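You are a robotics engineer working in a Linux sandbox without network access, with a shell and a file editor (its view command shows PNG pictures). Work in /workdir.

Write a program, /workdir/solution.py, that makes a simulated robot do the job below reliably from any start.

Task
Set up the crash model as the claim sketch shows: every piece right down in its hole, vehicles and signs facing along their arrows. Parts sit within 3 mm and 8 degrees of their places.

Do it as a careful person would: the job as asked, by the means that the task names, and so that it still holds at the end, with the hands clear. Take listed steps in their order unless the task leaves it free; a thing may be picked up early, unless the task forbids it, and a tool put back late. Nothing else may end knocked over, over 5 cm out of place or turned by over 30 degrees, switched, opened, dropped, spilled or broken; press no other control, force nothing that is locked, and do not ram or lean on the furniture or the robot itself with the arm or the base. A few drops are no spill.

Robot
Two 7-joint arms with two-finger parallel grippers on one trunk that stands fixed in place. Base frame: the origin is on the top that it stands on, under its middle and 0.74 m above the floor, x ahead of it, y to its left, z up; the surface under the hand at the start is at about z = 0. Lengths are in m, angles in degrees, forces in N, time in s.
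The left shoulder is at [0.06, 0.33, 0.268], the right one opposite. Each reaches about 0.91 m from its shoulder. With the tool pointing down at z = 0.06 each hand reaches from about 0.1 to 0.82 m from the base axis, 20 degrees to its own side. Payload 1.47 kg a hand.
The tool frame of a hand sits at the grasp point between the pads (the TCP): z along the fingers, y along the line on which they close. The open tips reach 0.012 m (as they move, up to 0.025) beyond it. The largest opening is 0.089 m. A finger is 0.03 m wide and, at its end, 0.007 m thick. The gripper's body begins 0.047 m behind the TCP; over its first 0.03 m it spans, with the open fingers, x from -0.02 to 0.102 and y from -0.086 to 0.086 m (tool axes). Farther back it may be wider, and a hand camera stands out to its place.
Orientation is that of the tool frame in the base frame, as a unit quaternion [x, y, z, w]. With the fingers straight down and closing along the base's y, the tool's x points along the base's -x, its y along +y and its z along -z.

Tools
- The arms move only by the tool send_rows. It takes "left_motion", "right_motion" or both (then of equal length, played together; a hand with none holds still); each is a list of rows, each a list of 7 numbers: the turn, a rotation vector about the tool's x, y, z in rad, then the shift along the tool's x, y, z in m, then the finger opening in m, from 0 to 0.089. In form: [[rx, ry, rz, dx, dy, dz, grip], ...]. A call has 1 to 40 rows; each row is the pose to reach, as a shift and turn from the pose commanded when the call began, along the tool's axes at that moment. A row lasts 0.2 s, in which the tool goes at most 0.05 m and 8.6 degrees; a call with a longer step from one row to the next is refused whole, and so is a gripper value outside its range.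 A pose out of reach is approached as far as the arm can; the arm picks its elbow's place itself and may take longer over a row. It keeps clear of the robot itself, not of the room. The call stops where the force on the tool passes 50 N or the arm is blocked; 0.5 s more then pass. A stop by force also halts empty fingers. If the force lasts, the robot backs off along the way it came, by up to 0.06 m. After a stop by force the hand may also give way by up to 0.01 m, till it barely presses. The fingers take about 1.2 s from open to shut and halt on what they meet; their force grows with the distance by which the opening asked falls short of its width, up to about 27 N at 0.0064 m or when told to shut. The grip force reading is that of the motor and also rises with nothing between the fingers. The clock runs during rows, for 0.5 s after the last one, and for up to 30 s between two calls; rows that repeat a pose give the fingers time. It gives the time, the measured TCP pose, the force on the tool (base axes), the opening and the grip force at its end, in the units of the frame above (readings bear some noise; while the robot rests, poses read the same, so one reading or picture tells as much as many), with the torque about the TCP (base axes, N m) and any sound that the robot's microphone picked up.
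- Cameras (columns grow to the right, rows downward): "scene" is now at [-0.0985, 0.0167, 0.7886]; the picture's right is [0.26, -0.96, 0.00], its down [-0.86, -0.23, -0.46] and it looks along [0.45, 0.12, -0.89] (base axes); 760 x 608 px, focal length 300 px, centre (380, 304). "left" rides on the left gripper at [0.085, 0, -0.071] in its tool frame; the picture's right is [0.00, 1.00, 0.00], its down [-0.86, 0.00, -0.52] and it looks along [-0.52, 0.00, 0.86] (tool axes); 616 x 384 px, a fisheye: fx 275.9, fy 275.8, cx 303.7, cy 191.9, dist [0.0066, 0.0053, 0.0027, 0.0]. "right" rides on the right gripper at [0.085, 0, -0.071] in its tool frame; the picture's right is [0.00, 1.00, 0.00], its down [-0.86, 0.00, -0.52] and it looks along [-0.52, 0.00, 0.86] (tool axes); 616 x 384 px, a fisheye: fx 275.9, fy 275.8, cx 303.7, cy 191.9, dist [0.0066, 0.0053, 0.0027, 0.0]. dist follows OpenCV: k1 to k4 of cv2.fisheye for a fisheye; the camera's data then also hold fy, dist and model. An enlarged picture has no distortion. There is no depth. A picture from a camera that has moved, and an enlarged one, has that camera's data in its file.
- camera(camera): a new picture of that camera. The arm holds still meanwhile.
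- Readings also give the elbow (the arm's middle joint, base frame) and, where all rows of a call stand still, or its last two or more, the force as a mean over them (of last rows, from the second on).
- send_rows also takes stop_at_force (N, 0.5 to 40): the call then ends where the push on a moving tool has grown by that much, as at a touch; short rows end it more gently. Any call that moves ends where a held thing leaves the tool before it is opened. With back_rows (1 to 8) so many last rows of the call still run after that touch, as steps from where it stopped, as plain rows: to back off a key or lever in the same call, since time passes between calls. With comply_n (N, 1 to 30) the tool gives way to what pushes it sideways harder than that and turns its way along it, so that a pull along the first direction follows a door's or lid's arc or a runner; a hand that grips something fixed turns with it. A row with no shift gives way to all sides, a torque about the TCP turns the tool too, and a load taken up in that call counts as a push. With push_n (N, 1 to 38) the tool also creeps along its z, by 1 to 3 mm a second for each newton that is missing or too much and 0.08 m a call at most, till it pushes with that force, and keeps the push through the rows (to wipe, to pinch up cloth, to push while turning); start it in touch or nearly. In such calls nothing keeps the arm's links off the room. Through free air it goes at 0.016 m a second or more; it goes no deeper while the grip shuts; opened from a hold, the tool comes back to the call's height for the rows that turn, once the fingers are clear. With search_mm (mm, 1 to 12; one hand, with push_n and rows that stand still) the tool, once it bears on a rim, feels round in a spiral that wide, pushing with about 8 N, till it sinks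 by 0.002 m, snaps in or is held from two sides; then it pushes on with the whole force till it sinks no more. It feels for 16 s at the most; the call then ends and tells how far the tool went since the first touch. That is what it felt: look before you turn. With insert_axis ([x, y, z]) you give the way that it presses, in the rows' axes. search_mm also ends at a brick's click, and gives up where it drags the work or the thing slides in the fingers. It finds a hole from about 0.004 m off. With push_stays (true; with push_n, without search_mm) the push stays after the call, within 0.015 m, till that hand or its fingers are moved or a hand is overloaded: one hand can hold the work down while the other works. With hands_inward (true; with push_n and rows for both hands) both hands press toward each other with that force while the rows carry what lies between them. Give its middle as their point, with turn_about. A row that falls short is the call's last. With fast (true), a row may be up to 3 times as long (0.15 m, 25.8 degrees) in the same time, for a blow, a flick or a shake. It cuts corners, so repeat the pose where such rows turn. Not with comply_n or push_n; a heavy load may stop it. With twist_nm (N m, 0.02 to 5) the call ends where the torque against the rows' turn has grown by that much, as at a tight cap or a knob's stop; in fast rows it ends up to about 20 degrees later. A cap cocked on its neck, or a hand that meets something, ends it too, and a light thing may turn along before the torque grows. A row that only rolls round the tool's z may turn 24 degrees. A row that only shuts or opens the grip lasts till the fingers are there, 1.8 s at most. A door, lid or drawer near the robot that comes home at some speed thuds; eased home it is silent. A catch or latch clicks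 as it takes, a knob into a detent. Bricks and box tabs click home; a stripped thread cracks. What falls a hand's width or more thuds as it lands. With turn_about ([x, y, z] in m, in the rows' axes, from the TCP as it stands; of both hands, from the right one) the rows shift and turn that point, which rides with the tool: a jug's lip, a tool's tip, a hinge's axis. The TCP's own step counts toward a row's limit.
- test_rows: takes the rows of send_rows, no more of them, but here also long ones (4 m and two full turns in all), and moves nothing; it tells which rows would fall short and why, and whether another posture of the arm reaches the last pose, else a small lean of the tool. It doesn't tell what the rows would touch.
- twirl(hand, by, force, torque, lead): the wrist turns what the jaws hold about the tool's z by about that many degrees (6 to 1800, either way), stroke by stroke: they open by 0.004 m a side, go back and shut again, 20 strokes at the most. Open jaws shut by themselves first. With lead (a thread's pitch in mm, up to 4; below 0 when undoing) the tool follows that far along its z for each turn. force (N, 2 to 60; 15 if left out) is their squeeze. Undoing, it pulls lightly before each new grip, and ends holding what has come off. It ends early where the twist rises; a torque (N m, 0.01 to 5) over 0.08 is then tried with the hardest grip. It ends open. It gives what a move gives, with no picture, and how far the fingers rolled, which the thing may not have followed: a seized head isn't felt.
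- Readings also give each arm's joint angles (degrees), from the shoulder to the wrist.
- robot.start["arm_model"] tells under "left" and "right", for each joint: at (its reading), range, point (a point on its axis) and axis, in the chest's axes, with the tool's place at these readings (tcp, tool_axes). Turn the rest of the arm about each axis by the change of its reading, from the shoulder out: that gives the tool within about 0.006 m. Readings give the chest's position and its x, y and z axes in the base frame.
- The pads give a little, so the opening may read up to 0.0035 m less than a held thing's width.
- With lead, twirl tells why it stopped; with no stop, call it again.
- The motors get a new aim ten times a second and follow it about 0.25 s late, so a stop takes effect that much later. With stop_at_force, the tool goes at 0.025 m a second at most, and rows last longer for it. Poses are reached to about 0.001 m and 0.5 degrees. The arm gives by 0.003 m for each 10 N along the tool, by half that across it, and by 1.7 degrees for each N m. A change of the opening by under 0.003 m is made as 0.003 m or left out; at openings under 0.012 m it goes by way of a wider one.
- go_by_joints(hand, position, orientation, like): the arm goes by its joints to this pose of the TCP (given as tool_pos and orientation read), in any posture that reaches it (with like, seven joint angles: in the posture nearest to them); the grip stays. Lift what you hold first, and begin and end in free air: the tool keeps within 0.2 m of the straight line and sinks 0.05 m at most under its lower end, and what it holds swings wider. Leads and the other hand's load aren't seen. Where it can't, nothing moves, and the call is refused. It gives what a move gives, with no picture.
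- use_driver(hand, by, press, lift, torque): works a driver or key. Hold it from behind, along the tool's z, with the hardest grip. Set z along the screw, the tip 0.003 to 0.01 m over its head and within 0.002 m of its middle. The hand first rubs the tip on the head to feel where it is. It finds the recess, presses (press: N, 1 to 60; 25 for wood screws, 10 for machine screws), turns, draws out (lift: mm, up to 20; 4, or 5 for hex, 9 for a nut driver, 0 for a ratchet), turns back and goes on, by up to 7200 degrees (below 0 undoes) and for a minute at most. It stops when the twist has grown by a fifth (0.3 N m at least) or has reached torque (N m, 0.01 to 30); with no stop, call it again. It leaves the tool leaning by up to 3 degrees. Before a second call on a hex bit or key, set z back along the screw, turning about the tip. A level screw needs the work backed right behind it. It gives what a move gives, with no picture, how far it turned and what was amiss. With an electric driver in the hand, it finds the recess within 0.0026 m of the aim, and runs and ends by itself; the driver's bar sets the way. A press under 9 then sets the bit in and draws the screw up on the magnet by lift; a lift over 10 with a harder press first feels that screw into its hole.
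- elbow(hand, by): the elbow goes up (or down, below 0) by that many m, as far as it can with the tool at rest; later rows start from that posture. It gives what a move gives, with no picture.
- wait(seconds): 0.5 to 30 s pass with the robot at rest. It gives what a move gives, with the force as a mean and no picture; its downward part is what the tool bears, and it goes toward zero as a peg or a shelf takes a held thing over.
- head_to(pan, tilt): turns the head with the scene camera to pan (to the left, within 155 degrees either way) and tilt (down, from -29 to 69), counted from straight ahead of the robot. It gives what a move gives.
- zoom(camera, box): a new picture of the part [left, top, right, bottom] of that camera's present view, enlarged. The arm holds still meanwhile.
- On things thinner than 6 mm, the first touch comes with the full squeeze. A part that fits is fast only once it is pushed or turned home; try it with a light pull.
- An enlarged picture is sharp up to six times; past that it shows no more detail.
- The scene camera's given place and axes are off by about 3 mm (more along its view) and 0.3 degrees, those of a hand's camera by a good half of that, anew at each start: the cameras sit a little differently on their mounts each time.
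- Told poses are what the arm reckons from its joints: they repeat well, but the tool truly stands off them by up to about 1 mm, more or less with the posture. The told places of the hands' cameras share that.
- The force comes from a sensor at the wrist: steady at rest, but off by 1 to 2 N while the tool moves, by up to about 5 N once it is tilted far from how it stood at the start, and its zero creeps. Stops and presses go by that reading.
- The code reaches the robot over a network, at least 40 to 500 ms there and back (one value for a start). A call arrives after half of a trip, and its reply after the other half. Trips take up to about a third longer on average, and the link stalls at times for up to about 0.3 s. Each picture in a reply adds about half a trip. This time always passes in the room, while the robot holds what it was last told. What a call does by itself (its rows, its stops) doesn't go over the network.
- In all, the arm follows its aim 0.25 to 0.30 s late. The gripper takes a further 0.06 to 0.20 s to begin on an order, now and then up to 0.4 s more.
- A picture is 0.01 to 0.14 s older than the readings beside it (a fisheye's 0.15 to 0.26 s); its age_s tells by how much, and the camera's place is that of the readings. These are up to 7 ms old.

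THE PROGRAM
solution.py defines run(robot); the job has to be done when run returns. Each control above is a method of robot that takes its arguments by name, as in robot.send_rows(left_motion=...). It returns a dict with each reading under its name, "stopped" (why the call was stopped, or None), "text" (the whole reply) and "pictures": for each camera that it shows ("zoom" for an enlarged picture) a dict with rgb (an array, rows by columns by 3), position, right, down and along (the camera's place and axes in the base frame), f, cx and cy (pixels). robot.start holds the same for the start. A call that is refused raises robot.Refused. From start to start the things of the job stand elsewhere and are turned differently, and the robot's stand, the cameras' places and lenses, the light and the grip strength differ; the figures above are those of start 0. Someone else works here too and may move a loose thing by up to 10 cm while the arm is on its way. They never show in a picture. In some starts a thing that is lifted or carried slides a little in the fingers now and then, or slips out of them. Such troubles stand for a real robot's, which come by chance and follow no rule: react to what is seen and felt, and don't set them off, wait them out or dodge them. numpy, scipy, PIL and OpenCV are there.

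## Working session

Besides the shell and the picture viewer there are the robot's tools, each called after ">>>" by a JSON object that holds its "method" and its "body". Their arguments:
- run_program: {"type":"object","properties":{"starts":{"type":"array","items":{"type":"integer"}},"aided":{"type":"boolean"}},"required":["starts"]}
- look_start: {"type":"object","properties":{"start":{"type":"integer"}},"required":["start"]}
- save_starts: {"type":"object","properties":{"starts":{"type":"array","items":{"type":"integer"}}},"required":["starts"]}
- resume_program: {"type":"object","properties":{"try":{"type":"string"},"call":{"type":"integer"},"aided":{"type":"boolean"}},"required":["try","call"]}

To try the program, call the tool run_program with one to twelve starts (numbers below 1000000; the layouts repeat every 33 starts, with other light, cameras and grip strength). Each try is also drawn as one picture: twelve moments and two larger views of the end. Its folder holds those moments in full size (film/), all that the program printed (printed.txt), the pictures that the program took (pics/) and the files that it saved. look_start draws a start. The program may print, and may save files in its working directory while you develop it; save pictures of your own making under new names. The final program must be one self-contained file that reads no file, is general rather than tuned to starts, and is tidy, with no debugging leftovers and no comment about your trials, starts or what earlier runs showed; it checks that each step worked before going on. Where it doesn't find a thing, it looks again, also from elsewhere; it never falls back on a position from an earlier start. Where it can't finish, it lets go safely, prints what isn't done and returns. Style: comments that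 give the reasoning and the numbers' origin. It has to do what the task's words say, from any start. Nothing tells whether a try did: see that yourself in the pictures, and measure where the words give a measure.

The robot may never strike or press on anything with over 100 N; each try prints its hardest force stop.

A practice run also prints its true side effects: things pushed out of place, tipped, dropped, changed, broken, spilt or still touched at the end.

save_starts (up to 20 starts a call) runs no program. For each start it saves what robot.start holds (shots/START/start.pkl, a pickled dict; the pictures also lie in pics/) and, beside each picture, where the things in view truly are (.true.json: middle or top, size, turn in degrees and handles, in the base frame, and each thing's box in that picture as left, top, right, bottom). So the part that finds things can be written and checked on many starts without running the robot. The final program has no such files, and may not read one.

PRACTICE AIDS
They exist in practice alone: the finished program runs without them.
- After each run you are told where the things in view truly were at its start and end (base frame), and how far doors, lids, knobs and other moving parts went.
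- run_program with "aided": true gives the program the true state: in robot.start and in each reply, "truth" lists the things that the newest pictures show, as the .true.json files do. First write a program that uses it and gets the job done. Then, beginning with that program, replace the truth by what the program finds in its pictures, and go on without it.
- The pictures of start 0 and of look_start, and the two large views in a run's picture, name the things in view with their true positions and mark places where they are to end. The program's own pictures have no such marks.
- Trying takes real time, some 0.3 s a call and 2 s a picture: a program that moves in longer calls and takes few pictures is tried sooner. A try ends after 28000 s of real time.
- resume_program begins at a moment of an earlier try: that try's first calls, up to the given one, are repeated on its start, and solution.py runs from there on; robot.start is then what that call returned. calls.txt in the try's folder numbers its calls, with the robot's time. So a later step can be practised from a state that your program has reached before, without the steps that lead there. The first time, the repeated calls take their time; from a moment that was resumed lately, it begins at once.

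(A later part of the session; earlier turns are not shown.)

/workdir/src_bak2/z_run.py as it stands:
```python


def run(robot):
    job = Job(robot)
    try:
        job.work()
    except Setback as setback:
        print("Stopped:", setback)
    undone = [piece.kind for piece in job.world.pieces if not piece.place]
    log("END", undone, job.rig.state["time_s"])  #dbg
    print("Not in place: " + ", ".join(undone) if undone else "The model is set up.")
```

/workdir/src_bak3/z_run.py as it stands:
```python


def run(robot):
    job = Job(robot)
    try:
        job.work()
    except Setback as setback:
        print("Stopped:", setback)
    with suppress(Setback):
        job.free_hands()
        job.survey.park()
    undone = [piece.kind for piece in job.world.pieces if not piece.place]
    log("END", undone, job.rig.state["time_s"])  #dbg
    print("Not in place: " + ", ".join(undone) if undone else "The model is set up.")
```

```bash
cd /workdir; cat src/j_job.py src/z_run.py
```

```text
# ---------------------------------------------------------------- doing the job

TROUBLES = Setback, ValueError      # numpy raises the latter where a picture leaves nothing to fit or to choose from
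MOST_TRIES = 12     # moves and failures, for each piece
PUSH = 8            # N: enough to slide a peg down its chamfer, too little to move a piece in the fingers
GIVE = 0.4 * MM     # how far the arm and its motors yield to each N
# Where to try a peg that misses its hole: along the camera's sight, which is least sure, and across.
# The chamfer finds the hole from 1.5 mm off.
TRIALS = np.array([(0, 0), (2, 0), (-2, 0), (4, 0), (-4, 0), (0, 2), (0, -2)]) * MM


class Job:
    def __init__(self, robot):
        self.world = World()
        self.rig = Rig(robot, self.world)
        self.survey, self.planner = Survey(self.rig), Planner(self.rig)

    def work(self):
        self.survey.take_stock()
        for _ in range(4):
            while self.move_next():
                pass
            log("REVIEW t=%.0f" % self.rig.state["time_s"])  #dbg
            with suppress(*TROUBLES):
                self.survey.review()
            if all(piece.place for piece in self.world.pieces):
                return
            for arm in self.rig.arms.values():        # from the parking pose, and with more room, they may be reached
                arm.ruled_out.clear()

    def options(self):
        """Pieces, each with a way to plan its move, in the order of preference.

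        The leaflet's steps are taken in order. Where a step's pieces are hemmed in, their neighbours are
        set aside; only if that doesn't help does a later step come first.
        """
        waiting = [piece for piece in self.world.pieces
                   if piece.T is not None and not piece.place and piece.moves + piece.failures < MOST_TRIES]
        for step in STEPS:
            due = [piece for piece in waiting if piece.kind in step]
            yield from ((piece, self.planner.home) for piece in due)
            if due:
                spots = np.array([piece.centre for piece in due]
                                 + [place.T[:3, 3] for piece in due for place in self.world.free_places(piece.kind)])
                distances = {piece: norm(piece.centre - spots).min() for piece in waiting if piece not in due}
                yield from ((piece, partial(self.planner.away, spots=spots)) for piece in sorted(distances, key=distances.get)
                            if distances[piece] < ELBOW_ROOM and piece.moves + piece.failures < 2)
        yield from ((piece, partial(self.planner.home, anyhow=True)) for piece in waiting)

    def move_next(self):
        """Makes the first move that can be planned; tells whether there was one."""
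        for piece, choose in self.options():
            try:
                plan = choose(piece)
                if plan is None:
                    log("no plan for", piece.kind)  #dbg
                    continue
                log("MOVE", describe(plan), "t=%.0f" % self.rig.state["time_s"])  #dbg
                plan = self.approach(plan, choose)
                if plan:
                    self.pick(plan)
                    self.put(plan.arm, choose)
            except TROUBLES as setback:
                log("SETBACK", repr(setback), "" if isinstance(setback, Setback) else __import__("traceback").format_exc())  #dbg
                piece.failures += 1
                self.free_hands()
                with suppress(*TROUBLES):
                    self.survey.complete()
            return True
        return False

    def free_hands(self):
        """Lays down what a hand still holds: on a free spot if it can, else straight below."""
        for arm in self.rig.arms.values():
            if arm.load:
                with suppress(*TROUBLES):
                    self.put(arm, self.planner.down)
            if arm.load:
                piece = arm.load
                arm.line(shifted(arm.aim, -Z * piece.centre[2]), step=0.01, stop_at_force=3)
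                self.let_go(arm)
                piece.lose()

    def approach(self, plan, choose):
        """Looks at the piece from just before the grip, till the plan holds for what is seen there.

        Gives that plan, or None if the piece turns out to be in its place.
        """
        piece = plan.piece
        for _ in range(8):
            arm, tool = plan.arm, piece.T @ plan.grip
            try:
                arm.other.park()
                arm.travel(backed(tool, STANDOFF), plan.width + 2 * TO_TAKE, then=[tool, shifted(tool, Z * 0.045)])
            except NoWay:
                log("  no way")  #dbg
                arm = None
            else:
                view = self.survey.close_up(arm, piece)
                self.survey.refit_slabs(view)
                if not self.survey.examine(piece, view):
                    self.survey.give_up_on(piece)
                    raise Setback(f"the {piece.kind} is not where it was")
                compare(self.rig, piece)  #dbg
                if piece.place:
                    return None
            plan = choose(piece)
            if plan is None:
                break
            log("  replan", describe(plan))  #dbg
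            if plan.arm is arm and are_near(arm.aim, backed(piece.T @ plan.grip, STANDOFF)):
                return plan
        raise Setback(f"there is no grip on the {piece.kind}")

    def pick(self, plan):
        arm, piece = plan.arm, plan.piece
        tool, opening = piece.T @ plan.grip, plan.width + 2 * TO_TAKE
        seated = self.world.ground().seated(piece.T)
        arm.line(backed(tool, STANDOFF - 0.015), opening)
        arrived = arm.line(tool, stop_at_force=6) or norm((arm.tool - tool)[:3, 3]) < 2.5 * MM
        if arrived:
            arm.fingers(0)
        log("  gripped", arrived, "gap %.1f of %.1f" % (arm.gap / MM, plan.width / MM), "off", (arm.tool - tool)[:3, 3] / MM)  #dbg
        if not arrived or abs(arm.gap - plan.width) > 3.5 * MM or arm.gap < 2 * MM:
            arm.fingers(opening)
            arm.line(backed(tool, STANDOFF), step=0.02)
            raise Setback(f"the {piece.kind} didn't come between the pads")
        piece.moves += 1
        # The pads centre the piece between them; along them it stays where it was.
        arm.hold(piece, shifted(inverse(plan.grip), (inverse(arm.tool) @ tool)[:3, 3] * (1, 0, 1)))
        if not arm.line(shifted(arm.aim, Z * 0.015), stop_at_force=12):
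            self.ease_out(arm)
        arm.line(shifted(arm.aim, Z * 0.03), step=0.02)
        arm.check_load()
        view = self.survey.close_up(arm, piece, 0.015)
        # It rested on known ground a moment ago, so its height in the fingers is what is known best.
        yaws = np.arange(0, 90, 15) * DEG if is_round(piece.kind) and not seated else [0]
        self.measure_load(arm, view, (1.2 * MM, 0.4 * MM, 0.5 * MM), yaws)

    def ease_out(self, arm):
        """Draws a peg straight up out of a hole, giving way sideways so that the slab isn't dragged."""
        arm.check_load()
        arm.line(shifted(arm.aim, Z * 0.014), step=0.003, comply_n=1)
        arm.aim = arm.tool

    def measure_load(self, arm, view, spread=(0.6 * MM, 0.4 * MM, 2 * MM), yaws=()):
        """Measures how the piece sits in the fingers; tells whether it has slid much.

        `spread` is the doubt along the pads, across them and in height: by default, that of sliding down.
        `yaws` are turns about its axis to try for a round piece, which only its peg gives away.
        """
        piece, before = arm.load, arm.tool @ arm.held
        self.rig.expect(view, piece)
        across = arm.tool[:3, 1]
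        along = unit(np.cross(across, Z))
        axes, reaches = np.column_stack([along, across, np.cross(along, across)]), view.reaches(piece.centre, 2, 1.2, 0.6, 0.4)

        def fit(T, spread, pitch):
            prior = stiffness(spread, (DEG, pitch, DEG), axes)
            if is_round(piece.kind):        # it can roll between the pads, and tip over the line where they touch
                prior[3:, 3:] = stiffness(1, (pitch, pitch, (8 if len(yaws) else 1) * DEG), T[:3, :3])[3:, 3:]
            return fit_edges(piece.shape, T, view, prior, reaches)

        starts = [before @ pose(turn(Z * yaw)) for yaw in (yaws if len(yaws) else [0])]
        fits = [fit(T, spread, 2 * DEG) for T in starts]
        T, share = max(fits, key=lambda fitted: fitted[1])
        if len(yaws) > 1:  #dbg
            log("    yaws", ["%.0f:%.2f" % (turn_of((inverse(before) @ f[0])[:3, :3])[2] / DEG % 90, f[1]) for f in fits])  #dbg
        if share < 0.68:
            slides = grid(np.arange(-12, 13, 2) * MM, (0,), np.arange(-20, 9, 2) * MM, (0,), np.arange(-30, 31, 6) * DEG, (0,))
            poses = nudged(T, slides @ np.kron(np.eye(2), axes.T), arm.tool[:3, 3])
            scores = view.colour_score(piece.shape, poses, round(view.reaches(piece.centre, 0.7)[0]))
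            scores -= 0.1 * scores.max() * (norm(slides[:, :3] / (0.01, 1, 0.02)) + np.abs(slides[:, 4]) / (30 * DEG))
            best = max((fit(poses[k], (2 * MM, 0.5 * MM, 3 * MM), 5 * DEG) for k in np.argsort(-scores)[:40:5]), key=lambda fitted: fitted[1])
            log("    searched: %.2f -> %.2f" % (share, best[1]))  #dbg
            if best[1] > max(share + 0.1, 0.75):
                T, share = best
        log("  in hand: share %.2f moved" % share, (T - before)[:3, 3] @ axes / MM, turn_of(T[:3, :3] @ before[:3, :3].T) @ axes / DEG)  #dbg
        arm.hold(piece, inverse(arm.tool) @ T)
        compare(self.rig, piece)  #dbg
        return norm((T - before)[:3, 3]) > 3 * MM or norm((T - before)[:3, 2]) > 5 * DEG

    def put(self, arm, choose):
        """Carries the held piece to the place that `choose` plans for it, leaves it there and checks that."""
        piece = arm.load
        place = self.carry_over(arm, choose)
        if place.slab:
            self.insert(arm, place)
        else:
            arm.line(shifted(place.T, Z * 0.03) @ inverse(arm.held), step=0.02)
            arm.line(shifted(place.T, Z * 0.008) @ inverse(arm.held), stop_at_force=5)
            arm.line(shifted(place.T, Z * -0.003) @ inverse(arm.held), step=0.002, stop_at_force=3)
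        arm.check_load()
        self.let_go(arm)
        view = self.rig.look(arm.hand, piece.centre, 750)
        self.survey.refit_slabs(view)
        if not (place.slab and self.survey.accept(piece, place, view)) and not self.survey.examine(piece, view):
            self.survey.give_up_on(piece)
            raise Setback(f"the {piece.kind} didn't stay")
        compare(self.rig, piece)  #dbg

    def carry_over(self, arm, choose):
        """Carries the held piece over a place, till the plan holds for what is seen there; gives that place."""
        piece, checked = arm.load, False
        for _ in range(8):
            plan = choose(piece)
            if plan is None:
                break
            log("  put", describe(plan))  #dbg
            place, tool = plan.place, plan.place.T @ plan.grip
            try:
                arm.other.park()
                arm.travel(shifted(tool, Z * HOVER), then=[tool, backed(tool, STANDOFF)])
            except NoWay:
                log("  no way")  #dbg
                continue
            view = self.rig.look(arm.hand, (piece.centre + place.T[:3, 3]) / 2, 450)
            slid = self.measure_load(arm, view)
            if place.slab and not self.survey.refit(place.slab, view, 8 * MM) and not checked:
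                self.survey.check_furnishings()        # it has been moved, or glare hides its print
                checked = True
            elif not slid:
                return place
        raise Setback(f"there is no place for the {piece.kind}")

    def insert(self, arm, place):
        """Pushes the peg into its hole, giving way sideways. How deep it goes tells whether it is in."""
        piece, sense = arm.load, 1

        def over(height, offset=0 * Z):
            return shifted(place.T, offset + Z * (PEG_LENGTH + height)) @ inverse(arm.held)

        arm.line(over(0.05), step=0.03)
        for trial, (along, across) in enumerate(TRIALS):
            if not arm.line(over(12 * MM), stop_at_force=6):
                break
            arm.check_load()
            view = self.rig.look(arm.hand, piece.T[:3, 3], 650)
            self.measure_load(arm, view)
            if not self.survey.refit(place.slab, view, 3 * MM) and trial > 2:        # from so low, glare may hide its print
                break
            sight = unit((piece.T[:3, 3] - view.origin) * (1, 1, 0))
            arm.line(over(3 * MM, sense * along * sight + across * np.cross(Z, sight)), stop_at_force=5)
            left = self.push(arm, place, PUSH, rock=trial > 0 and is_round(piece.kind))
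            if 3.5 * MM < left < 8.3 * MM:        # the chamfer is in, but the peg binds
                left = self.push(arm, place, 1.25 * PUSH, rock=True)
            if left < -3 * MM:        # deeper than it can go: it has slid in the fingers, in the hole or beside it
                if self.survey.sits_in(piece, place, self.rig.look(arm.hand, place.T[:3, 3], 650)):
                    return
                arm.hold(piece, inverse(arm.tool) @ shifted(piece.T, Z * (PEG_LENGTH - left)))
            elif left < 6 * MM:        # so far in, it can't fall out, and it drops home once it is let go
                return
            if trial == 0:        # a peg that lands late is nearer to the camera than it seemed, so it fell short
                sense = 1 if left < PEG_LENGTH else -1
            self.ease_out(arm)
        arm.line(shifted(arm.aim, Z * 0.04), step=0.02)
        raise Setback(f"the {piece.kind} won't go in")

    def push(self, arm, place, force, rock):
        """Pushes straight down, perhaps rocking about the peg, then eases off; gives the depth still to go."""
        piece = arm.load
        twists = np.array([0] * 6 + [2, 4, 6, 8, 4, 0, -2, -4, -6, -8, -4, 0, 0] if rock else [0] * 10) * DEG
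        before = piece.T  #dbg
        poses = nudged(arm.aim, twists[:, None] * [0, 0, 0, 0, 0, 1 if is_round(piece.kind) else 0.4], piece.T[:3, 3])
        arm.send(poses, push_n=force, comply_n=1, insert_axis=(-arm.aim[2, :3]).tolist())
        left, pressed = (piece.T - place.T)[2, 3], arm.tool
        log("  pushed: left %.1f" % (left / MM), "drift", (piece.T - before)[:3, 3] / MM, turn_of(piece.T[:3, :3] @ before[:3, :3].T) / DEG, "force", self.rig.state[arm.hand + "_contact_force"])  #dbg
        arm.aim = shifted(pressed, -Z * force * GIVE)
        arm.line(pressed)
        log("    eased", (arm.tool - pressed)[:3, 3] / MM, self.rig.state[arm.hand + "_contact_force"])  #dbg
        arm.check_load()
        return left

    def let_go(self, arm):
        arm.load = None
        arm.fingers(arm.gap + 2 * TO_LET_GO)
        arm.line(backed(arm.aim, STANDOFF), step=0.02)


def run(robot):
    job = Job(robot)
    try:
        job.work()
    except TROUBLES as setback:
        print("Stopped:", setback)
    with suppress(*TROUBLES):
        job.free_hands()
        job.survey.park()
    undone = [piece.kind for piece in job.world.pieces if not piece.place]
    log("END", undone, job.rig.state["time_s"])  #dbg
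    print("Not in place: " + ", ".join(undone) if undone else "The model is set up.")
```

```bash
cd /workdir; cat src/h_plan.py
```

```text
# ---------------------------------------------------------------- planning

STANDOFF = 0.07     # from this far back the camera sees a piece whole, past the fingertips
HOVER = 0.085       # a peg carried this high over a slab clears the tallest piece on it (72 mm)
TO_TAKE, TO_LET_GO = 6 * MM, 4 * MM     # how far each pad stands off a piece
STEEPEST = 68 * DEG     # leaning more than this, the gripper's body meets the desk
ELBOW_ROOM = 0.1    # pieces nearer than this to a grip can be in the gripper's way
DOWN = np.diag([-1.0, 1, -1])
# To stand one of these up, one corner of each pad has to come close to the desk and the other to the board.
SHORT = ("barrel", "hydrant")


class Grip:
    """Ways to hold a piece at one width with one orientation of the tool: tool poses in the piece's frame."""

    def __init__(self, poses, width, costs):
        self.poses, self.width, self.costs = poses, width, costs
        self.axes = poses[0, :3, :3]

    def turned(self, on_piece=np.eye(3), in_tool=np.eye(3)):
        return Grip(pose(on_piece) @ self.poses @ pose(in_tool), self.width, self.costs)


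def pinches(kind, frame, sweep=360):
    """The grips that close along a frame's y axis, coming from so many degrees round it.

    The pads stop at the widest part between them. They hold well if they touch it at points that
    lie opposite each other, far apart, well within the pads and in line with the peg.
    """
    shape, landmark = SHAPES[kind], LANDMARKS[kind][1] * MM
    flat = shape.corners @ frame
    cells = grid(np.arange(-70, 71), (0,), np.arange(-75, 50)) * MM
    cells = cells[((cells >= flat.min(0) - MM) & (cells <= flat.max(0) + MM))[:, ::2].all(1)]
    bulge = np.array([0.1 - shape.cast((cells + side * 0.1 * Y) @ frame.T, -side * frame[:, 1])[0] for side in (1, -1)])
    cells, bulge = cells[np.isfinite(bulge).all(0)], np.float32(bulge[:, np.isfinite(bulge).all(0)])
    fine = 0.5 if kind in SHORT else 1
    offsets = grid(np.arange(-17.5, 18, 2.5 * fine), np.arange(-5, 23 * fine, 2.5 * fine)) * MM
    grips = []
    for angle, height in product(np.arange(0, sweep, 10 * fine) * DEG, [landmark] + [landmark / 2] * (kind in SIGNS)):
        axes = frame @ turn(Y * angle)
        spots = np.float32((cells @ turn(Y * angle))[:, ::2])
        tips = np.float32(axes[2, ::2] * height + offsets)
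        deep = tips[:, 1:] - spots[:, 1]
        corner = np.maximum(np.abs(spots[:, 0] - tips[:, :1]) - (PAD_WIDTH / 2 - PAD_CORNER), 0)
        inset = PAD_CORNER - np.hypot(corner, np.maximum(PAD_CORNER - deep, 0))
        stops = np.where(inset > -1.5 * MM, bulge[:, None], -1).max(2)        # a pad may land 1.5 mm off
        touch = (bulge[:, None] > stops[:, :, None] - 0.25 * MM).all(0) & (deep < PAD_LENGTH - 3 * MM)
        touch = touch * np.clip(inset / (3 * MM) - 0.33, 0, 1)
        area = touch.sum(1) + 1e-6
        middle = touch @ spots / area[:, None]
        spread = np.sqrt(np.maximum(touch @ (spots ** 2).sum(1) / area - (middle ** 2).sum(1), 0))
        contact = middle @ axes[:, ::2].T
        lever = norm(contact[:, :2]) + 0.1 * np.abs(contact[:, 2]) + 2 * MM        # side forces are about a tenth of the push
        cost = 0.6 * lever / (spread + MM) + 12 / area + ((tips[:, 1] - middle[:, 1]) / 0.02 - 0.65) ** 2
        widths = np.round(stops.sum(0) / MM)
        usable = (area > 4) & (deep.max(1) < 0.06) & (widths < 78)        # the palm is 72 mm behind the tips
        for width in np.unique(widths[usable]):
            which = usable & (widths == width)
            tcp = np.column_stack([tips[:, 0], (stops[0] - stops[1]) / 2, tips[:, 1] - fingertip(width * MM)])
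            grips.append(Grip(pose(axes, tcp[which] @ axes.T), width * MM, cost[which]))
    return grips


@lru_cache(None)
def grips_of(kind):
    if is_round(kind):        # across it, or end to end
        return pinches(kind, DOWN) + pinches(kind, turn(X * 90 * DEG) @ DOWN, sweep=1)
    turns = [0 * Z, 90 * Z, 90 * X] if kind in VEHICLES else [yaw * Z for yaw in range(0, 180, 30)]
    grips = [grip for by in turns for grip in pinches(kind, turn(by * DEG) @ DOWN)]
    return grips + [grip.turned(in_tool=HALF_TURN[:3, :3]) for grip in grips]


def grips_for(piece):
    """A piece's grips. A round one is taken from any side, one of them with the pads level."""
    grips = grips_of(piece.kind)
    if not is_round(piece.kind):
        return grips
    axis = piece.T[:3, 2]
    level = (np.cross(Z, axis) if axis[2] < 0.95 else Y) @ piece.T[:3, :3]
    yaws = np.arctan2(level[1], level[0]) + np.arange(0, 360, 15) * DEG
    return [grip.turned(on_piece=R) for R in about(Z, yaws) for grip in grips if (piece.T[2, :3] @ R @ grip.axes)[2] < 0]


def lean_cost(axes):
    lean = np.arccos(np.clip(-axes[..., 2, 2], -1, 1))
    return np.where(lean < STEEPEST, (lean / (45 * DEG)) ** 2, np.inf)


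def crowding(obstacles, tools, opening, fine=False):
    """A cost for each tool pose that grows as the gripper nears something; endless under 1.2 mm."""
    points, margins = gripper_balls(round(opening / MM), fine)
    room = clearance(obstacles, carry(tools, points), margins, 15 * MM)
    return np.where(room > 1.2 * MM, 6 * MM / np.maximum(room, MM) - 0.4, np.inf)


def passage(obstacles, tool, width, play):
    """Crowding on the ways to and from a grip: open along the fingers, and shut straight up."""
    return max(crowding(obstacles, backed(tool, np.arange(0, STANDOFF, 0.023)), width + 2 * play, True).max(),
               crowding(obstacles, shifted(tool, np.array([[0], [0.02], [0.045]]) * Z), width, True).max())


class Plan:
    """An arm, its grip on a piece (the tool's pose in the piece's frame) and the place to put it."""

    def __init__(self, arm, piece, grip, width, place, cost):
        self.arm, self.piece, self.grip, self.width, self.place, self.cost = arm, piece, grip, width, place, cost


class Planner:
    def __init__(self, rig):
        self.rig, self.world = rig, rig.world

    def home(self, piece, anyhow=False):
        """The best move of a piece to its own place or to a stopover on the way there, or None.

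        Three stopovers get any piece upright. More are only made where they lead home, or `anyhow`.
        """
        search, own = Search(self.rig, piece), self.own_places(piece)
        plan, anyhow = search.best(own), anyhow or search.holder
        if plan or not (own or anyhow):
            return plan
        return self.stopover(search, [self.spare_holes(piece), *self.flat_places(piece)], anyhow or piece.moves < 3)

    def away(self, piece, spots):
        """A move that gets a piece clear of some spots, or None."""
        choices = [[place for place in places if norm(place.T[:3, 3] - spots).min() > ELBOW_ROOM]
                   for places in (self.spare_holes(piece), *self.flat_places(piece))]
        return self.stopover(Search(self.rig, piece), choices)

    def down(self, piece):
        """A move that lays a held piece down, or None."""
        return self.stopover(Search(self.rig, piece), self.flat_places(piece))

    def stopover(self, search, choices, anyhow=True):
        """A move to one of the first places from which the next move gets the piece home, or `anyhow` just to the first."""
        first = None
        for places in choices:
            for _ in range(20):
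                plan = search.best(places, good_enough=6)
                if plan is None:
                    break
                if self.leads_home(plan):
                    return plan
                first = first or plan
                places = [place for place in places if place is not plan.place]
        return first if anyhow else None

    def leads_home(self, plan):
        piece, now = plan.piece, plan.piece.T
        piece.T = plan.place.T
        onward = Search(self.rig, piece, afresh=True).best(self.own_places(piece), good_enough=12)
        piece.T = now
        return onward is not None

    def own_places(self, piece):
        """The places of its kind that no loose piece is in the way of."""
        return [turned for place in self.world.free_places(piece.kind) for turned in place.headings(is_round(piece.kind))
                if self.room_at(piece, place.T, loose_only=True) > 3 * MM]

    def spare_holes(self, piece):
        holes = [Place(slab, T) for slab in self.world.slabs() for T in holes_of(slab)]
        holes = [hole for hole in holes if all(norm((hole.T - place.T)[:3, 3]) > 0.03 for place in self.world.places)]
        holes = sorted(holes, key=lambda hole: -self.spot_merit(piece, hole.T[:3, 3]))[:4]
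        return [place for hole in holes for place in hole.headings(True) if self.room_at(piece, place.T) > 6 * MM]

    def flat_places(self, piece):
        return [self.free_spots(piece, R) for R in self.better_postures(piece)]

    def better_postures(self, piece):
        """Rotations to rest a piece in, on the way to upright; last, the one that it is in.

        The bus is too long to be held by its ends. From its side it gets to its wheels by way of its flat rear.
        """
        R = piece.T[:3, :3]
        if piece.kind in ("bus", "van") and R[2, 0] < 0.8 and R[2, 2] < 0.7:
            yield turn(Y * -90 * DEG)
        if R[2, 2] < -0.5:        # upside down; a round piece is tipped over the line on which it is held
            across = next((arm.held[1, :3] for arm in self.rig.arms.values() if arm.load is piece and is_round(piece.kind)), Y)
            yield from about(X if piece.kind in VEHICLES else across, np.array([90, -90]) * DEG)
        rests = postures(piece.kind, False)
        yield R if is_round(piece.kind) and abs(R[2, 2]) < 0.5 else rests[np.argmax(rests[:, 2] @ R[2])]

    def room_at(self, piece, T, loose_only=False):
        """How near a piece would come to the others when it is lowered into that pose."""
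        others = [other for other in self.world.pieces if other is not piece and not (loose_only and other.place)]
        skin = carry(T, np.vstack([piece.shape.corners, piece.shape.edges[0][::5, :3]]))
        return clearance(self.world.blocks(others), skin + np.array([0, 0.02, 0.04])[:, None, None] * Z).min()

    def spot_merit(self, piece, points):
        """A good spot to put something down for a moment has room round it and is in easy reach."""
        tall = self.world.blocks([self.world.sketch, self.world.leaflet, *self.world.pieces], piece) + TRUNK_BLOCKS
        return clearance(tall, points[..., None, :] + 0.03 * Z, enough=0.15) - 0.1 * norm(points - (0.3, 0, 0))

    def free_spots(self, piece, R):
        """Places on level ground for a piece in that posture. Its top is not to point away from the robot."""
        ground, shape = self.world.ground(), piece.shape
        points = grid(np.arange(0.12, 0.48, 0.02), self.world.middle + np.arange(-0.52, 0.53, 0.02), (0,))
        around = ground.height(points[:, None] + (shape.radius + 0.02) * about(Z, np.arange(12) * 30 * DEG)[:, 0])
        points = (points + around[:, :1] * Z)[np.ptp(around, axis=1) == 0]
        merit, places = self.spot_merit(piece, points), []
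        for _ in range(4):
            point = points[np.argmax(merit)]
            merit[norm(points - point) < 0.09] = -np.inf
            for rotation in about(Z, np.arange(0, 360, 30) * DEG) @ R:
                T = pose(rotation, point - rotation @ shape.centre * (1, 1, 0) - Z * (shape.corners @ rotation[2]).min())
                if rotation[0, 2] < 0.3 and self.room_at(piece, T) > 0.01:
                    places.append(Place(None, T))
        return places


class Search:
    """Finds the cheapest grip, arm and place for a piece. The dear checks are only made where they could matter."""

    def __init__(self, rig, piece, afresh=False):
        holder = next((arm for arm in rig.arms.values() if arm.load is piece and not afresh), None)
        grips = [Grip(inverse(holder.held)[None], holder.gap, np.zeros(1))] if holder else grips_for(piece)
        self.piece, self.holder, self.arms = piece, holder, [holder] if holder else list(rig.arms.values())
        self.obstacles = rig.world.obstacles([piece]) + TRUNK_BLOCKS
        axes = np.array([grip.axes for grip in grips])
        first = np.array([grip.costs.min() for grip in grips])
        self.extra = np.zeros(len(grips))
        if not holder:
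            self.extra += lean_cost(piece.T[:3, :3] @ axes) + self.sight_cost(axes)
            # What has failed is not tried again in just the same way.
            self.extra += 0.5 * min(piece.failures, 3) * np.sin(5 * (piece.T[:3, :3] @ axes)[:, :, 0].sum(1) + 2 * piece.failures) ** 2
        keep = np.isfinite(self.extra)
        self.grips = [grip for grip, kept in zip(grips, keep) if kept]
        self.axes, self.first, self.extra = axes[keep], first[keep], self.extra[keep]
        self.taking, self.reaching = lru_cache(None)(self.taking), lru_cache(None)(self.reaching)

    def sight_cost(self, axes):
        """The camera has to be well off the axis of a slim piece to see its peg, which tells how a round one is turned."""
        if self.piece.kind in VEHICLES:
            return 0
        sight = axes @ unit(Z * 0.04 - CAMERA[:3, 3])
        return (np.maximum((45 if self.piece.kind in SIGNS else 55) * DEG - np.arccos(-sight[:, 2]), 0) / (15 * DEG)) ** 2

    def taking(self, g):
        grip = self.grips[g]
        if self.holder:
            return grip.costs
        return grip.costs + crowding(self.obstacles, self.piece.T @ grip.poses, grip.width + 2 * TO_TAKE)

    def reaching(self, arm, g):
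        """The cost of an arm's posture at a grip, and of the way there."""
        if self.holder:
            return 0.0
        grip = self.grips[g]
        tool = self.piece.T @ grip.poses[np.argmin(self.taking(g))]
        detour = 0.7 * (not arm.other.parked) + 1.5 * (not are_near(arm.aim, backed(tool, STANDOFF)))
        return self.posture_cost(arm, tool, backed(tool, STANDOFF)) + detour

    def posture_cost(self, arm, *tools):
        cost = 0.0
        for tool in tools:
            cost = max(cost, 0.5 * arm.posture(tool, self.obstacles)[1]) if np.isfinite(cost) else cost
        return cost

    def best(self, places, good_enough=0.0):
        best = Plan(None, None, None, None, None, np.inf)
        if not places or not self.grips:
            return None
        known = self.extra + lean_cost(np.array([place.T[:3, :3] for place in places])[:, None] @ self.axes)
        hope = known + self.first
        for p, g in zip(*np.unravel_index(np.argsort(hope, None), hope.shape)):
            if not max(hope[p, g], good_enough) < best.cost:
                break
            grip, place, costs = self.grips[g], places[p], known[p, g] + self.taking(g)
            open_ = np.flatnonzero(costs < best.cost)
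            if not len(open_) or min(self.reaching(arm, g) for arm in self.arms) + costs.min() >= best.cost:
                continue
            # A peg that is let go a little early drops the rest of the way.
            puts = shifted(place.T, Z * 3 * MM * (self.piece.kind in SHORT and place.slab is not None)) @ grip.poses
            costs = costs[open_] + crowding(self.obstacles, puts[open_], grip.width + 2 * TO_LET_GO)
            for k in open_[np.argsort(costs)][:3 * (costs.min() < best.cost)]:
                put = puts[k]
                cost = known[p, g] + grip.costs[k] + passage(self.obstacles, put, grip.width, TO_LET_GO)
                if not self.holder and cost < best.cost:
                    cost += passage(self.obstacles, self.piece.T @ grip.poses[k], grip.width, TO_TAKE)
                for arm in self.arms:
                    total = cost + self.reaching(arm, g)
                    if total < best.cost:
                        total += self.posture_cost(arm, put, shifted(put, Z * HOVER), backed(put, STANDOFF))
                    if total < best.cost:
                        best = Plan(arm, self.piece, grip.poses[k], grip.width, place, total)
                if np.isfinite(cost):
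                    break
        return best if best.arm else None
```

```bash
cd /workdir; cat src/g_arm.py
```

```text
# ---------------------------------------------------------------- moving and looking

class Setback(Exception):
    """A step didn't work; the job goes on from what is known now."""


class NoWay(Setback):
    """An arm can't get to a pose; it stands in free air."""


class Rig:
    """The robot: its latest readings, its two arms and its cameras."""

    def __init__(self, robot, world):
        self.robot, self.world, self.state = robot, world, dict(robot.start)
        self.arms = {hand: Arm(self, hand) for hand in SIDES}
        self.gains = {camera: np.ones(3) for camera in ("scene", *SIDES)}
        self.lenses, self.scene_error = dict(robot.start["pictures"]), np.zeros(3)
        self.at_rest = True

    def call(self, control, **arguments):
        try:
            reply = getattr(self.robot, control)(**arguments)
        except self.robot.Refused as refusal:
            raise Setback(f"{control} was refused: {refusal}") from refusal
        self.state.update(reply)
        for arm in self.arms.values():
            if arm.load:
                arm.hold(arm.load, arm.held)
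        if reply.get("stopped"):  #dbg
            log("  stopped:", control, reply["stopped"])  #dbg
        return reply

    def rest(self):
        """Lets the arms come to rest. They trail their aim, and a picture is up to 0.26 s older than its readings."""
        if not self.at_rest:
            self.call("wait", seconds=0.5)
            self.at_rest = True
            for arm in self.arms.values():
                arm.take_bearings()

    def turn_head(self, pan):
        self.call("head_to", pan=pan, tilt=62)
        self.lenses["scene"] = self.call("camera", camera="scene")["pictures"]["scene"]

    def look(self, camera, point, focal):
        """A picture about a point, enlarged to that focal length (px), with all known things expected in it."""
        self.rest()
        lens = self.lenses[camera]
        size = np.array(lens["rgb"].shape[1::-1])
        if camera == "scene":
            local = carry(inverse(camera_pose(lens)), point)
            offset = local[:2] / local[2]
        else:
            local = carry(inverse(self.arms[camera].tool @ CAMERA), point)
            offset = unit(local[:2]) * np.arctan2(norm(local[:2]), local[2])        # a fisheye maps angles
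        half = size / 2 * min(lens["f"] / focal, 1)
        middle = np.clip(lens["f"] * offset + (lens["cx"], lens["cy"]), half, size - half)
        box_ = [int(edge) for edge in (*(middle - half), *(middle + half))]
        picture = self.call("zoom", camera=camera, box=box_)["pictures"]["zoom"]
        error = self.scene_error if camera == "scene" else self.arms[camera].tool[:3, :3] @ self.arms[camera].camera_error
        view = View(picture, shifted(camera_pose(picture), error), self.gains[camera])
        view.name = camera
        view.body = [(TRUNK, pose())] + [part for arm in self.arms.values() for part in arm.parts(camera)]
        self.expect(view)
        keep(self, view, picture)  #dbg
        return view

    def expect(self, view, *but):
        """Readies a view for measuring some things: all the others are expected."""
        view.expect(view.body + [(thing.shape, thing.T) for thing in self.world.known(but)])
        return view


def camera_pose(picture):
    axes = np.column_stack([picture["right"], picture["down"], picture["along"]])
    return pose(Rotation.from_matrix(axes).as_matrix(), picture["position"])


def between(A, B, shares):
    """Poses on the straight way from A to B."""
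    shares = np.asarray(shares, float)[:, None]
    return pose(A[:3, :3] @ turn(shares * turn_of(A[:3, :3].T @ B[:3, :3])), A[:3, 3] + shares * (B[:3, 3] - A[:3, 3]))


def are_near(A, B):
    return norm(A[:3, 3] - B[:3, 3]) < 0.03 and angle_between(A, B) < 17 * DEG


def backed(T, distance):
    """A tool pose drawn back along its fingers."""
    return shifted(T, -np.asarray(distance)[..., None] * T[..., :3, 2])


class Arm:
    def __init__(self, rig, hand):
        self.rig, self.hand = rig, hand
        self.aim, self.grip = self.tool, FULLY_OPEN     # what was last commanded
        self.camera_error = np.zeros(3)
        self.load, self.held = None, None               # the piece in the fingers, and its pose in the tool
        self.ruled_out = []                             # tool poses that this arm has failed to reach
        # The robot keeps its links well clear of the shoulders, and no row leads behind the mast.
        self.keep_out = [Block(pose(position=shoulder(name)), (r, r, 0.095), r)
                         for name in SIDES for r in [0.1 if name == hand else 0.135]]
        self.keep_out.append(Block(pose(position=-0.58 * X), (0.5, 0.2, 1)))

    @property
    def tool(self):
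        state = self.rig.state
        return pose(Rotation.from_quat(state[f"{self.hand}_orientation"]).as_matrix(), state[f"{self.hand}_tool_pos"])

    @property
    def joints(self):
        return np.radians(self.rig.state[f"{self.hand}_joint angles"])

    @property
    def gap(self):
        return self.rig.state[f"{self.hand}_finger_gap"]

    @property
    def other(self):
        return next(arm for arm in self.rig.arms.values() if arm is not self)

    def hold(self, piece, held):
        self.load, self.held, piece.T = piece, held, self.tool @ held

    def parts(self, camera):
        """What of this arm can show in a camera's picture."""
        gripper = gripper_shape(round(self.gap / MM), camera != self.hand), self.tool
        return [gripper] if camera == self.hand else [gripper, (arm_shape(forward(self.hand, self.joints)[1]), pose())]

    def robot_blocks(self):
        """The rest of the robot, as obstacles."""
        tool, balls = forward(self.other.hand, self.other.joints)
        links = [rod(balls[a], balls[b], LINK_RADII[a]) for a, b in ((0, 2), (3, 4), (4, 9), (10, 11), (11, 14))]
        return TRUNK_BLOCKS + links + [Block(tool @ pose(position=(0.025, 0, -0.06)), (0.08, 0.087, 0.085))]

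    def posture(self, T, obstacles):
        """The most comfortable joint angles for a tool pose, and their cost; None if it can't be had.

        Postures with the elbow up and the wrist unflipped can all be reached from each other by rows.
        """
        q = arm_postures(self.hand, T)
        q = q[(np.abs(q[:, 2]) < 75 * DEG) & (q[:, 3] < 170 * DEG) & (np.abs(q[:, 4]) < 115 * DEG)]
        if not len(q) or any(are_near(T, failed) for failed in self.ruled_out):
            return None, np.inf
        links = forward(self.hand, q)[1][:, BEYOND_ELBOW]
        room = clearance(obstacles + self.keep_out, links, LINK_RADII[BEYOND_ELBOW], 0.06)
        slack = np.minimum(q - JOINT_LOW, JOINT_HIGH - q)
        cost = (q[:, 2] / 0.8) ** 2 + (q[:, 4] / 1.8) ** 2 + np.exp(-slack / (12 * DEG)) @ (2, 2, 2, 2, 2, 2, 6)
        cost += 2 * np.exp(-(q[:, 3] - 40 * DEG) / (12 * DEG))        # a stretched arm gives and can't follow
        cost += np.where(room > 8 * MM, 0.03 / np.maximum(room, MM) - 0.5, np.inf)
        return (q[np.argmin(cost)], cost.min()) if np.isfinite(cost.min()) else (None, np.inf)

    def rows(self, poses):
        steps = inverse(self.aim) @ np.array(poses)
        turns = turn_of(steps[:, :3, :3])
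        for k in range(1, len(turns)):        # past half a turn, a rotation vector must not flip round
            options = turns[k] + np.array([[0], [-2 * np.pi], [2 * np.pi]]) * unit(turns[k])
            turns[k] = options[np.argmin(norm(options - turns[k - 1]))]
        return {f"{self.hand}_motion": np.column_stack([turns, steps[:, :3, 3], np.full(len(steps), self.grip)]).tolist()}

    def send(self, poses, grip=None, **options):
        """Goes through these poses, a row for each; tells whether the last one was reached."""
        self.grip = self.grip if grip is None else float(np.clip(grip, 0, FULLY_OPEN))
        reply = self.rig.call("send_rows", **self.rows(poses), **options)
        self.rig.at_rest = False
        miss, twist = norm((self.tool - poses[-1])[:3, 3]), angle_between(self.tool, poses[-1])
        arrived = not reply["stopped"] and miss < 7 * MM and twist < 3 * DEG        # it may still trail by some mm
        self.aim = poses[-1] if arrived else self.tool
        if not arrived and "push_n" not in options:  #dbg
            log("  missed by %.1f mm %.1f deg" % (miss / MM, twist / DEG), np.degrees(self.joints).round())  #dbg
        return arrived

    def take_bearings(self):
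        """Rows count from the commanded pose, which a resting tool misses by about 0.4 mm at random.

        Meeting the reading part way averages that out; a larger gap means that the command was lost track of.
        """
        close = norm((self.tool - self.aim)[:3, 3]) < 1.2 * MM and angle_between(self.tool, self.aim) < DEG
        if not close:  #dbg
            log("  bearings", self.hand, (self.tool - self.aim)[:3, 3] / MM, "%.1f deg" % (angle_between(self.tool, self.aim) / DEG))  #dbg
        self.aim = between(self.aim, self.tool, [0.4 if close else 1])[0]

    def line(self, T, grip=None, step=0.04, **options):
        count = max(norm(T[:3, 3] - self.aim[:3, 3]) / step, angle_between(self.aim, T) / (8 * DEG))
        count = int(np.clip(np.ceil(count), 1, 40))
        return self.send(between(self.aim, T, np.arange(1, count + 1) / count), grip, **options)

    def fingers(self, opening):
        self.send([self.aim], opening)

    def route(self, q_from, q_to):
        """Tool poses along the straight way in joint space, raised where things are in the way; or None."""
        count = int(np.abs(q_to - q_from).max() / (3 * DEG)) + 3
        tools, balls = forward(self.hand, np.linspace(q_from, q_to, count))
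        points, room = gripper_balls(round(self.grip / MM), False)
        if self.load:
            points = np.vstack([points, carry(self.held, self.load.shape.corners)])
            room = np.pad(room, (0, len(points) - len(room)))
        points = np.concatenate([carry(tools, points), balls[:, -5:]], 1)
        room = np.concatenate([room, LINK_RADII[-5:]])
        things, lift = self.rig.world.obstacles([self.load]), np.zeros(count)
        if not self.load:        # an empty hand also keeps over anything that has been moved unseen
            things.append(Block(pose(), (2, 2, 0.085)))
        tight = np.arange(count)
        while len(tight):        # 25 mm is more than the arm cuts off a corner at these speeds
            tight = tight[clearance(things, points[tight] + lift[tight, None, None] * Z, room) < 25 * MM]
            lift[tight] += 0.01
            if lift.max() > 0.35:
                return None
        way = np.concatenate([[0], np.cumsum(norm(np.diff(tools[:, :3, 3], axis=0)))])
        lift = (lift - np.maximum(np.abs(way - way[:, None]) - 0.03, 0)).max(1)
        raised = np.concatenate([points, balls[:, BEYOND_ELBOW][:, :-5]], 1) + lift[:, None, None] * Z
        room = clearance(self.robot_blocks(), raised, np.concatenate([room, LINK_RADII[BEYOND_ELBOW][:-5]]))
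        if room.min() < min(room[0] - 3 * MM, room[-1] - 3 * MM, 0.015):
            return None
        return shifted(tools, lift[:, None] * Z)

    def routes(self, q):
        """Ways to a posture: straight, by way of the arm folded up, or by way of its parking pose."""
        yield self.route(self.joints, q)
        middle = (self.joints + q) / 2 * [1, 0, 0, 0, 0, 0, 1]
        folded = [middle + np.radians([lean, 0, 0, 115, 0, 65, 0]) for lean in (0, 25, -25, 50, -50, 80, -80)]
        for halfway in (*folded, self.parking_posture):
            legs = self.route(self.joints, halfway), self.route(halfway, q)
            if legs[0] is not None and legs[1] is not None:
                yield np.concatenate(legs)

    def in_rows(self, way):
        """Thins closely spaced poses out to rows as long as allowed (0.05 m, 8.6 degrees)."""
        dense = [self.aim]
        for T in way:
            count = int(max(norm(T[:3, 3] - dense[-1][:3, 3]) / 0.008, angle_between(T, dense[-1]) / (1.5 * DEG))) + 1
            dense += list(between(dense[-1], T, np.arange(1, count + 1) / count))
        rows = [dense[0]]
        for before, T in zip(dense, dense[1:]):
            if norm(T[:3, 3] - rows[-1][:3, 3]) > 0.045 or angle_between(T, rows[-1]) > 7.8 * DEG:
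                rows.append(before)
        return np.array(rows[1:] + [dense[-1]])

    def can_follow(self, way, then=()):
        """Asks the robot whether it would get through a way, and through some poses after it."""
        sparse = way[np.linspace(len(way) - 1, 0, min(len(way), 40 - len(then))).astype(int)[::-1]]
        try:
            text = self.rig.call("test_rows", **self.rows([*sparse, *then]))["text"]
        except Setback:        # too long to be tested, and so to be a good way
            return False
        if "fall short" in text:  #dbg
            log("  test of", len(sparse), "+", len(then), re.sub(r"(\d+, )+", "..", text)[:200])  #dbg
        return "fall short" not in text

    def follow(self, way):
        for part in np.array_split(way, (len(way) - 1) // 21 + 1):        # 21 rows turn by less than half a turn
            within_a_row = norm((part[0] - self.aim)[:3, 3]) < 0.049 and angle_between(part[0], self.aim) < 8.5 * DEG
            if not ((within_a_row or self.line(part[0])) and self.send(part)):
                return False
        return True

    def travel(self, T, grip=None, then=()):
        """Goes to a tool pose in free air, such that the poses `then` can be reached from there."""
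        self.grip = self.grip if grip is None else min(grip, FULLY_OPEN)
        obstacles = self.rig.world.obstacles([self.load]) + self.robot_blocks()
        q, _ = self.posture(T, obstacles)
        for attempt in range(2 * (q is not None)):
            ways = islice((self.in_rows([*way, T]) for way in self.routes(q) if way is not None), 3)
            way = next((way for way in ways if self.can_follow(way, then)), None)
            arrived = way is not None and self.follow(way)
            self.check_load()
            if arrived:
                log("  posture off", np.degrees(self.joints - q).round(), "links %.0f mm" % (clearance(obstacles, forward(self.hand, self.joints)[1][BEYOND_ELBOW], LINK_RADII[BEYOND_ELBOW], 0.1) / MM))  #dbg
                return
            if attempt == 0 and not self.unwind(obstacles) and way is None:
                break
        self.ruled_out += [T] * (T is not self.parking_pose)
        raise NoWay("the arm can't get there")

    def unwind(self, obstacles):
        """Where rows have led the arm into an awkward posture, it rises and takes a comfortable one; tells if it did."""
        q, _ = self.posture(self.tool, obstacles)
        if q is not None and np.abs(q - self.joints).max() < 35 * DEG:
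            return False
        self.line(shifted(self.tool, Z * np.clip(0.25 - self.tool[2, 3], 0, 0.12)), stop_at_force=10)
        for T in between(self.tool, self.parking_pose, (0, 0.3, 0.6, 1)):
            q, _ = self.posture(T, obstacles)
            if q is not None:
                with suppress(Setback):
                    self.rig.call("go_by_joints", hand=self.hand, position=T[:3, 3].tolist(),
                                  orientation=Rotation.from_matrix(T[:3, :3]).as_quat().tolist(), like=np.degrees(q).tolist())
                    self.aim, self.rig.at_rest = self.tool, False
                    log("  unwound", np.degrees(self.joints).round())  #dbg
                    return True
        return False

    def check_load(self):
        """Shut fingers that have met tell that the piece has slipped out."""
        if self.load:
            self.rig.rest()
            if self.gap < 2 * MM:
                piece, self.load = self.load, None
                piece.lose()
                raise Setback(f"the {piece.kind} slipped out")

    @cached_property
    def parking_pose(self):
        """High up and to its own side, where it hides little and is out of the other arm's way."""
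        side = SIDES[self.hand]
        return pose(turn(Z * side * 45 * DEG) @ np.diag([1, -1, -1]), (0.27, 0.54 * side, 0.46))

    @cached_property
    def parking_posture(self):
        return self.posture(self.parking_pose, [])[0]

    @property
    def parked(self):
        return norm(self.tool[:3, 3] - self.parking_pose[:3, 3]) < 0.02

    def park(self):
        if not self.parked:
            self.travel(self.parking_pose)
```

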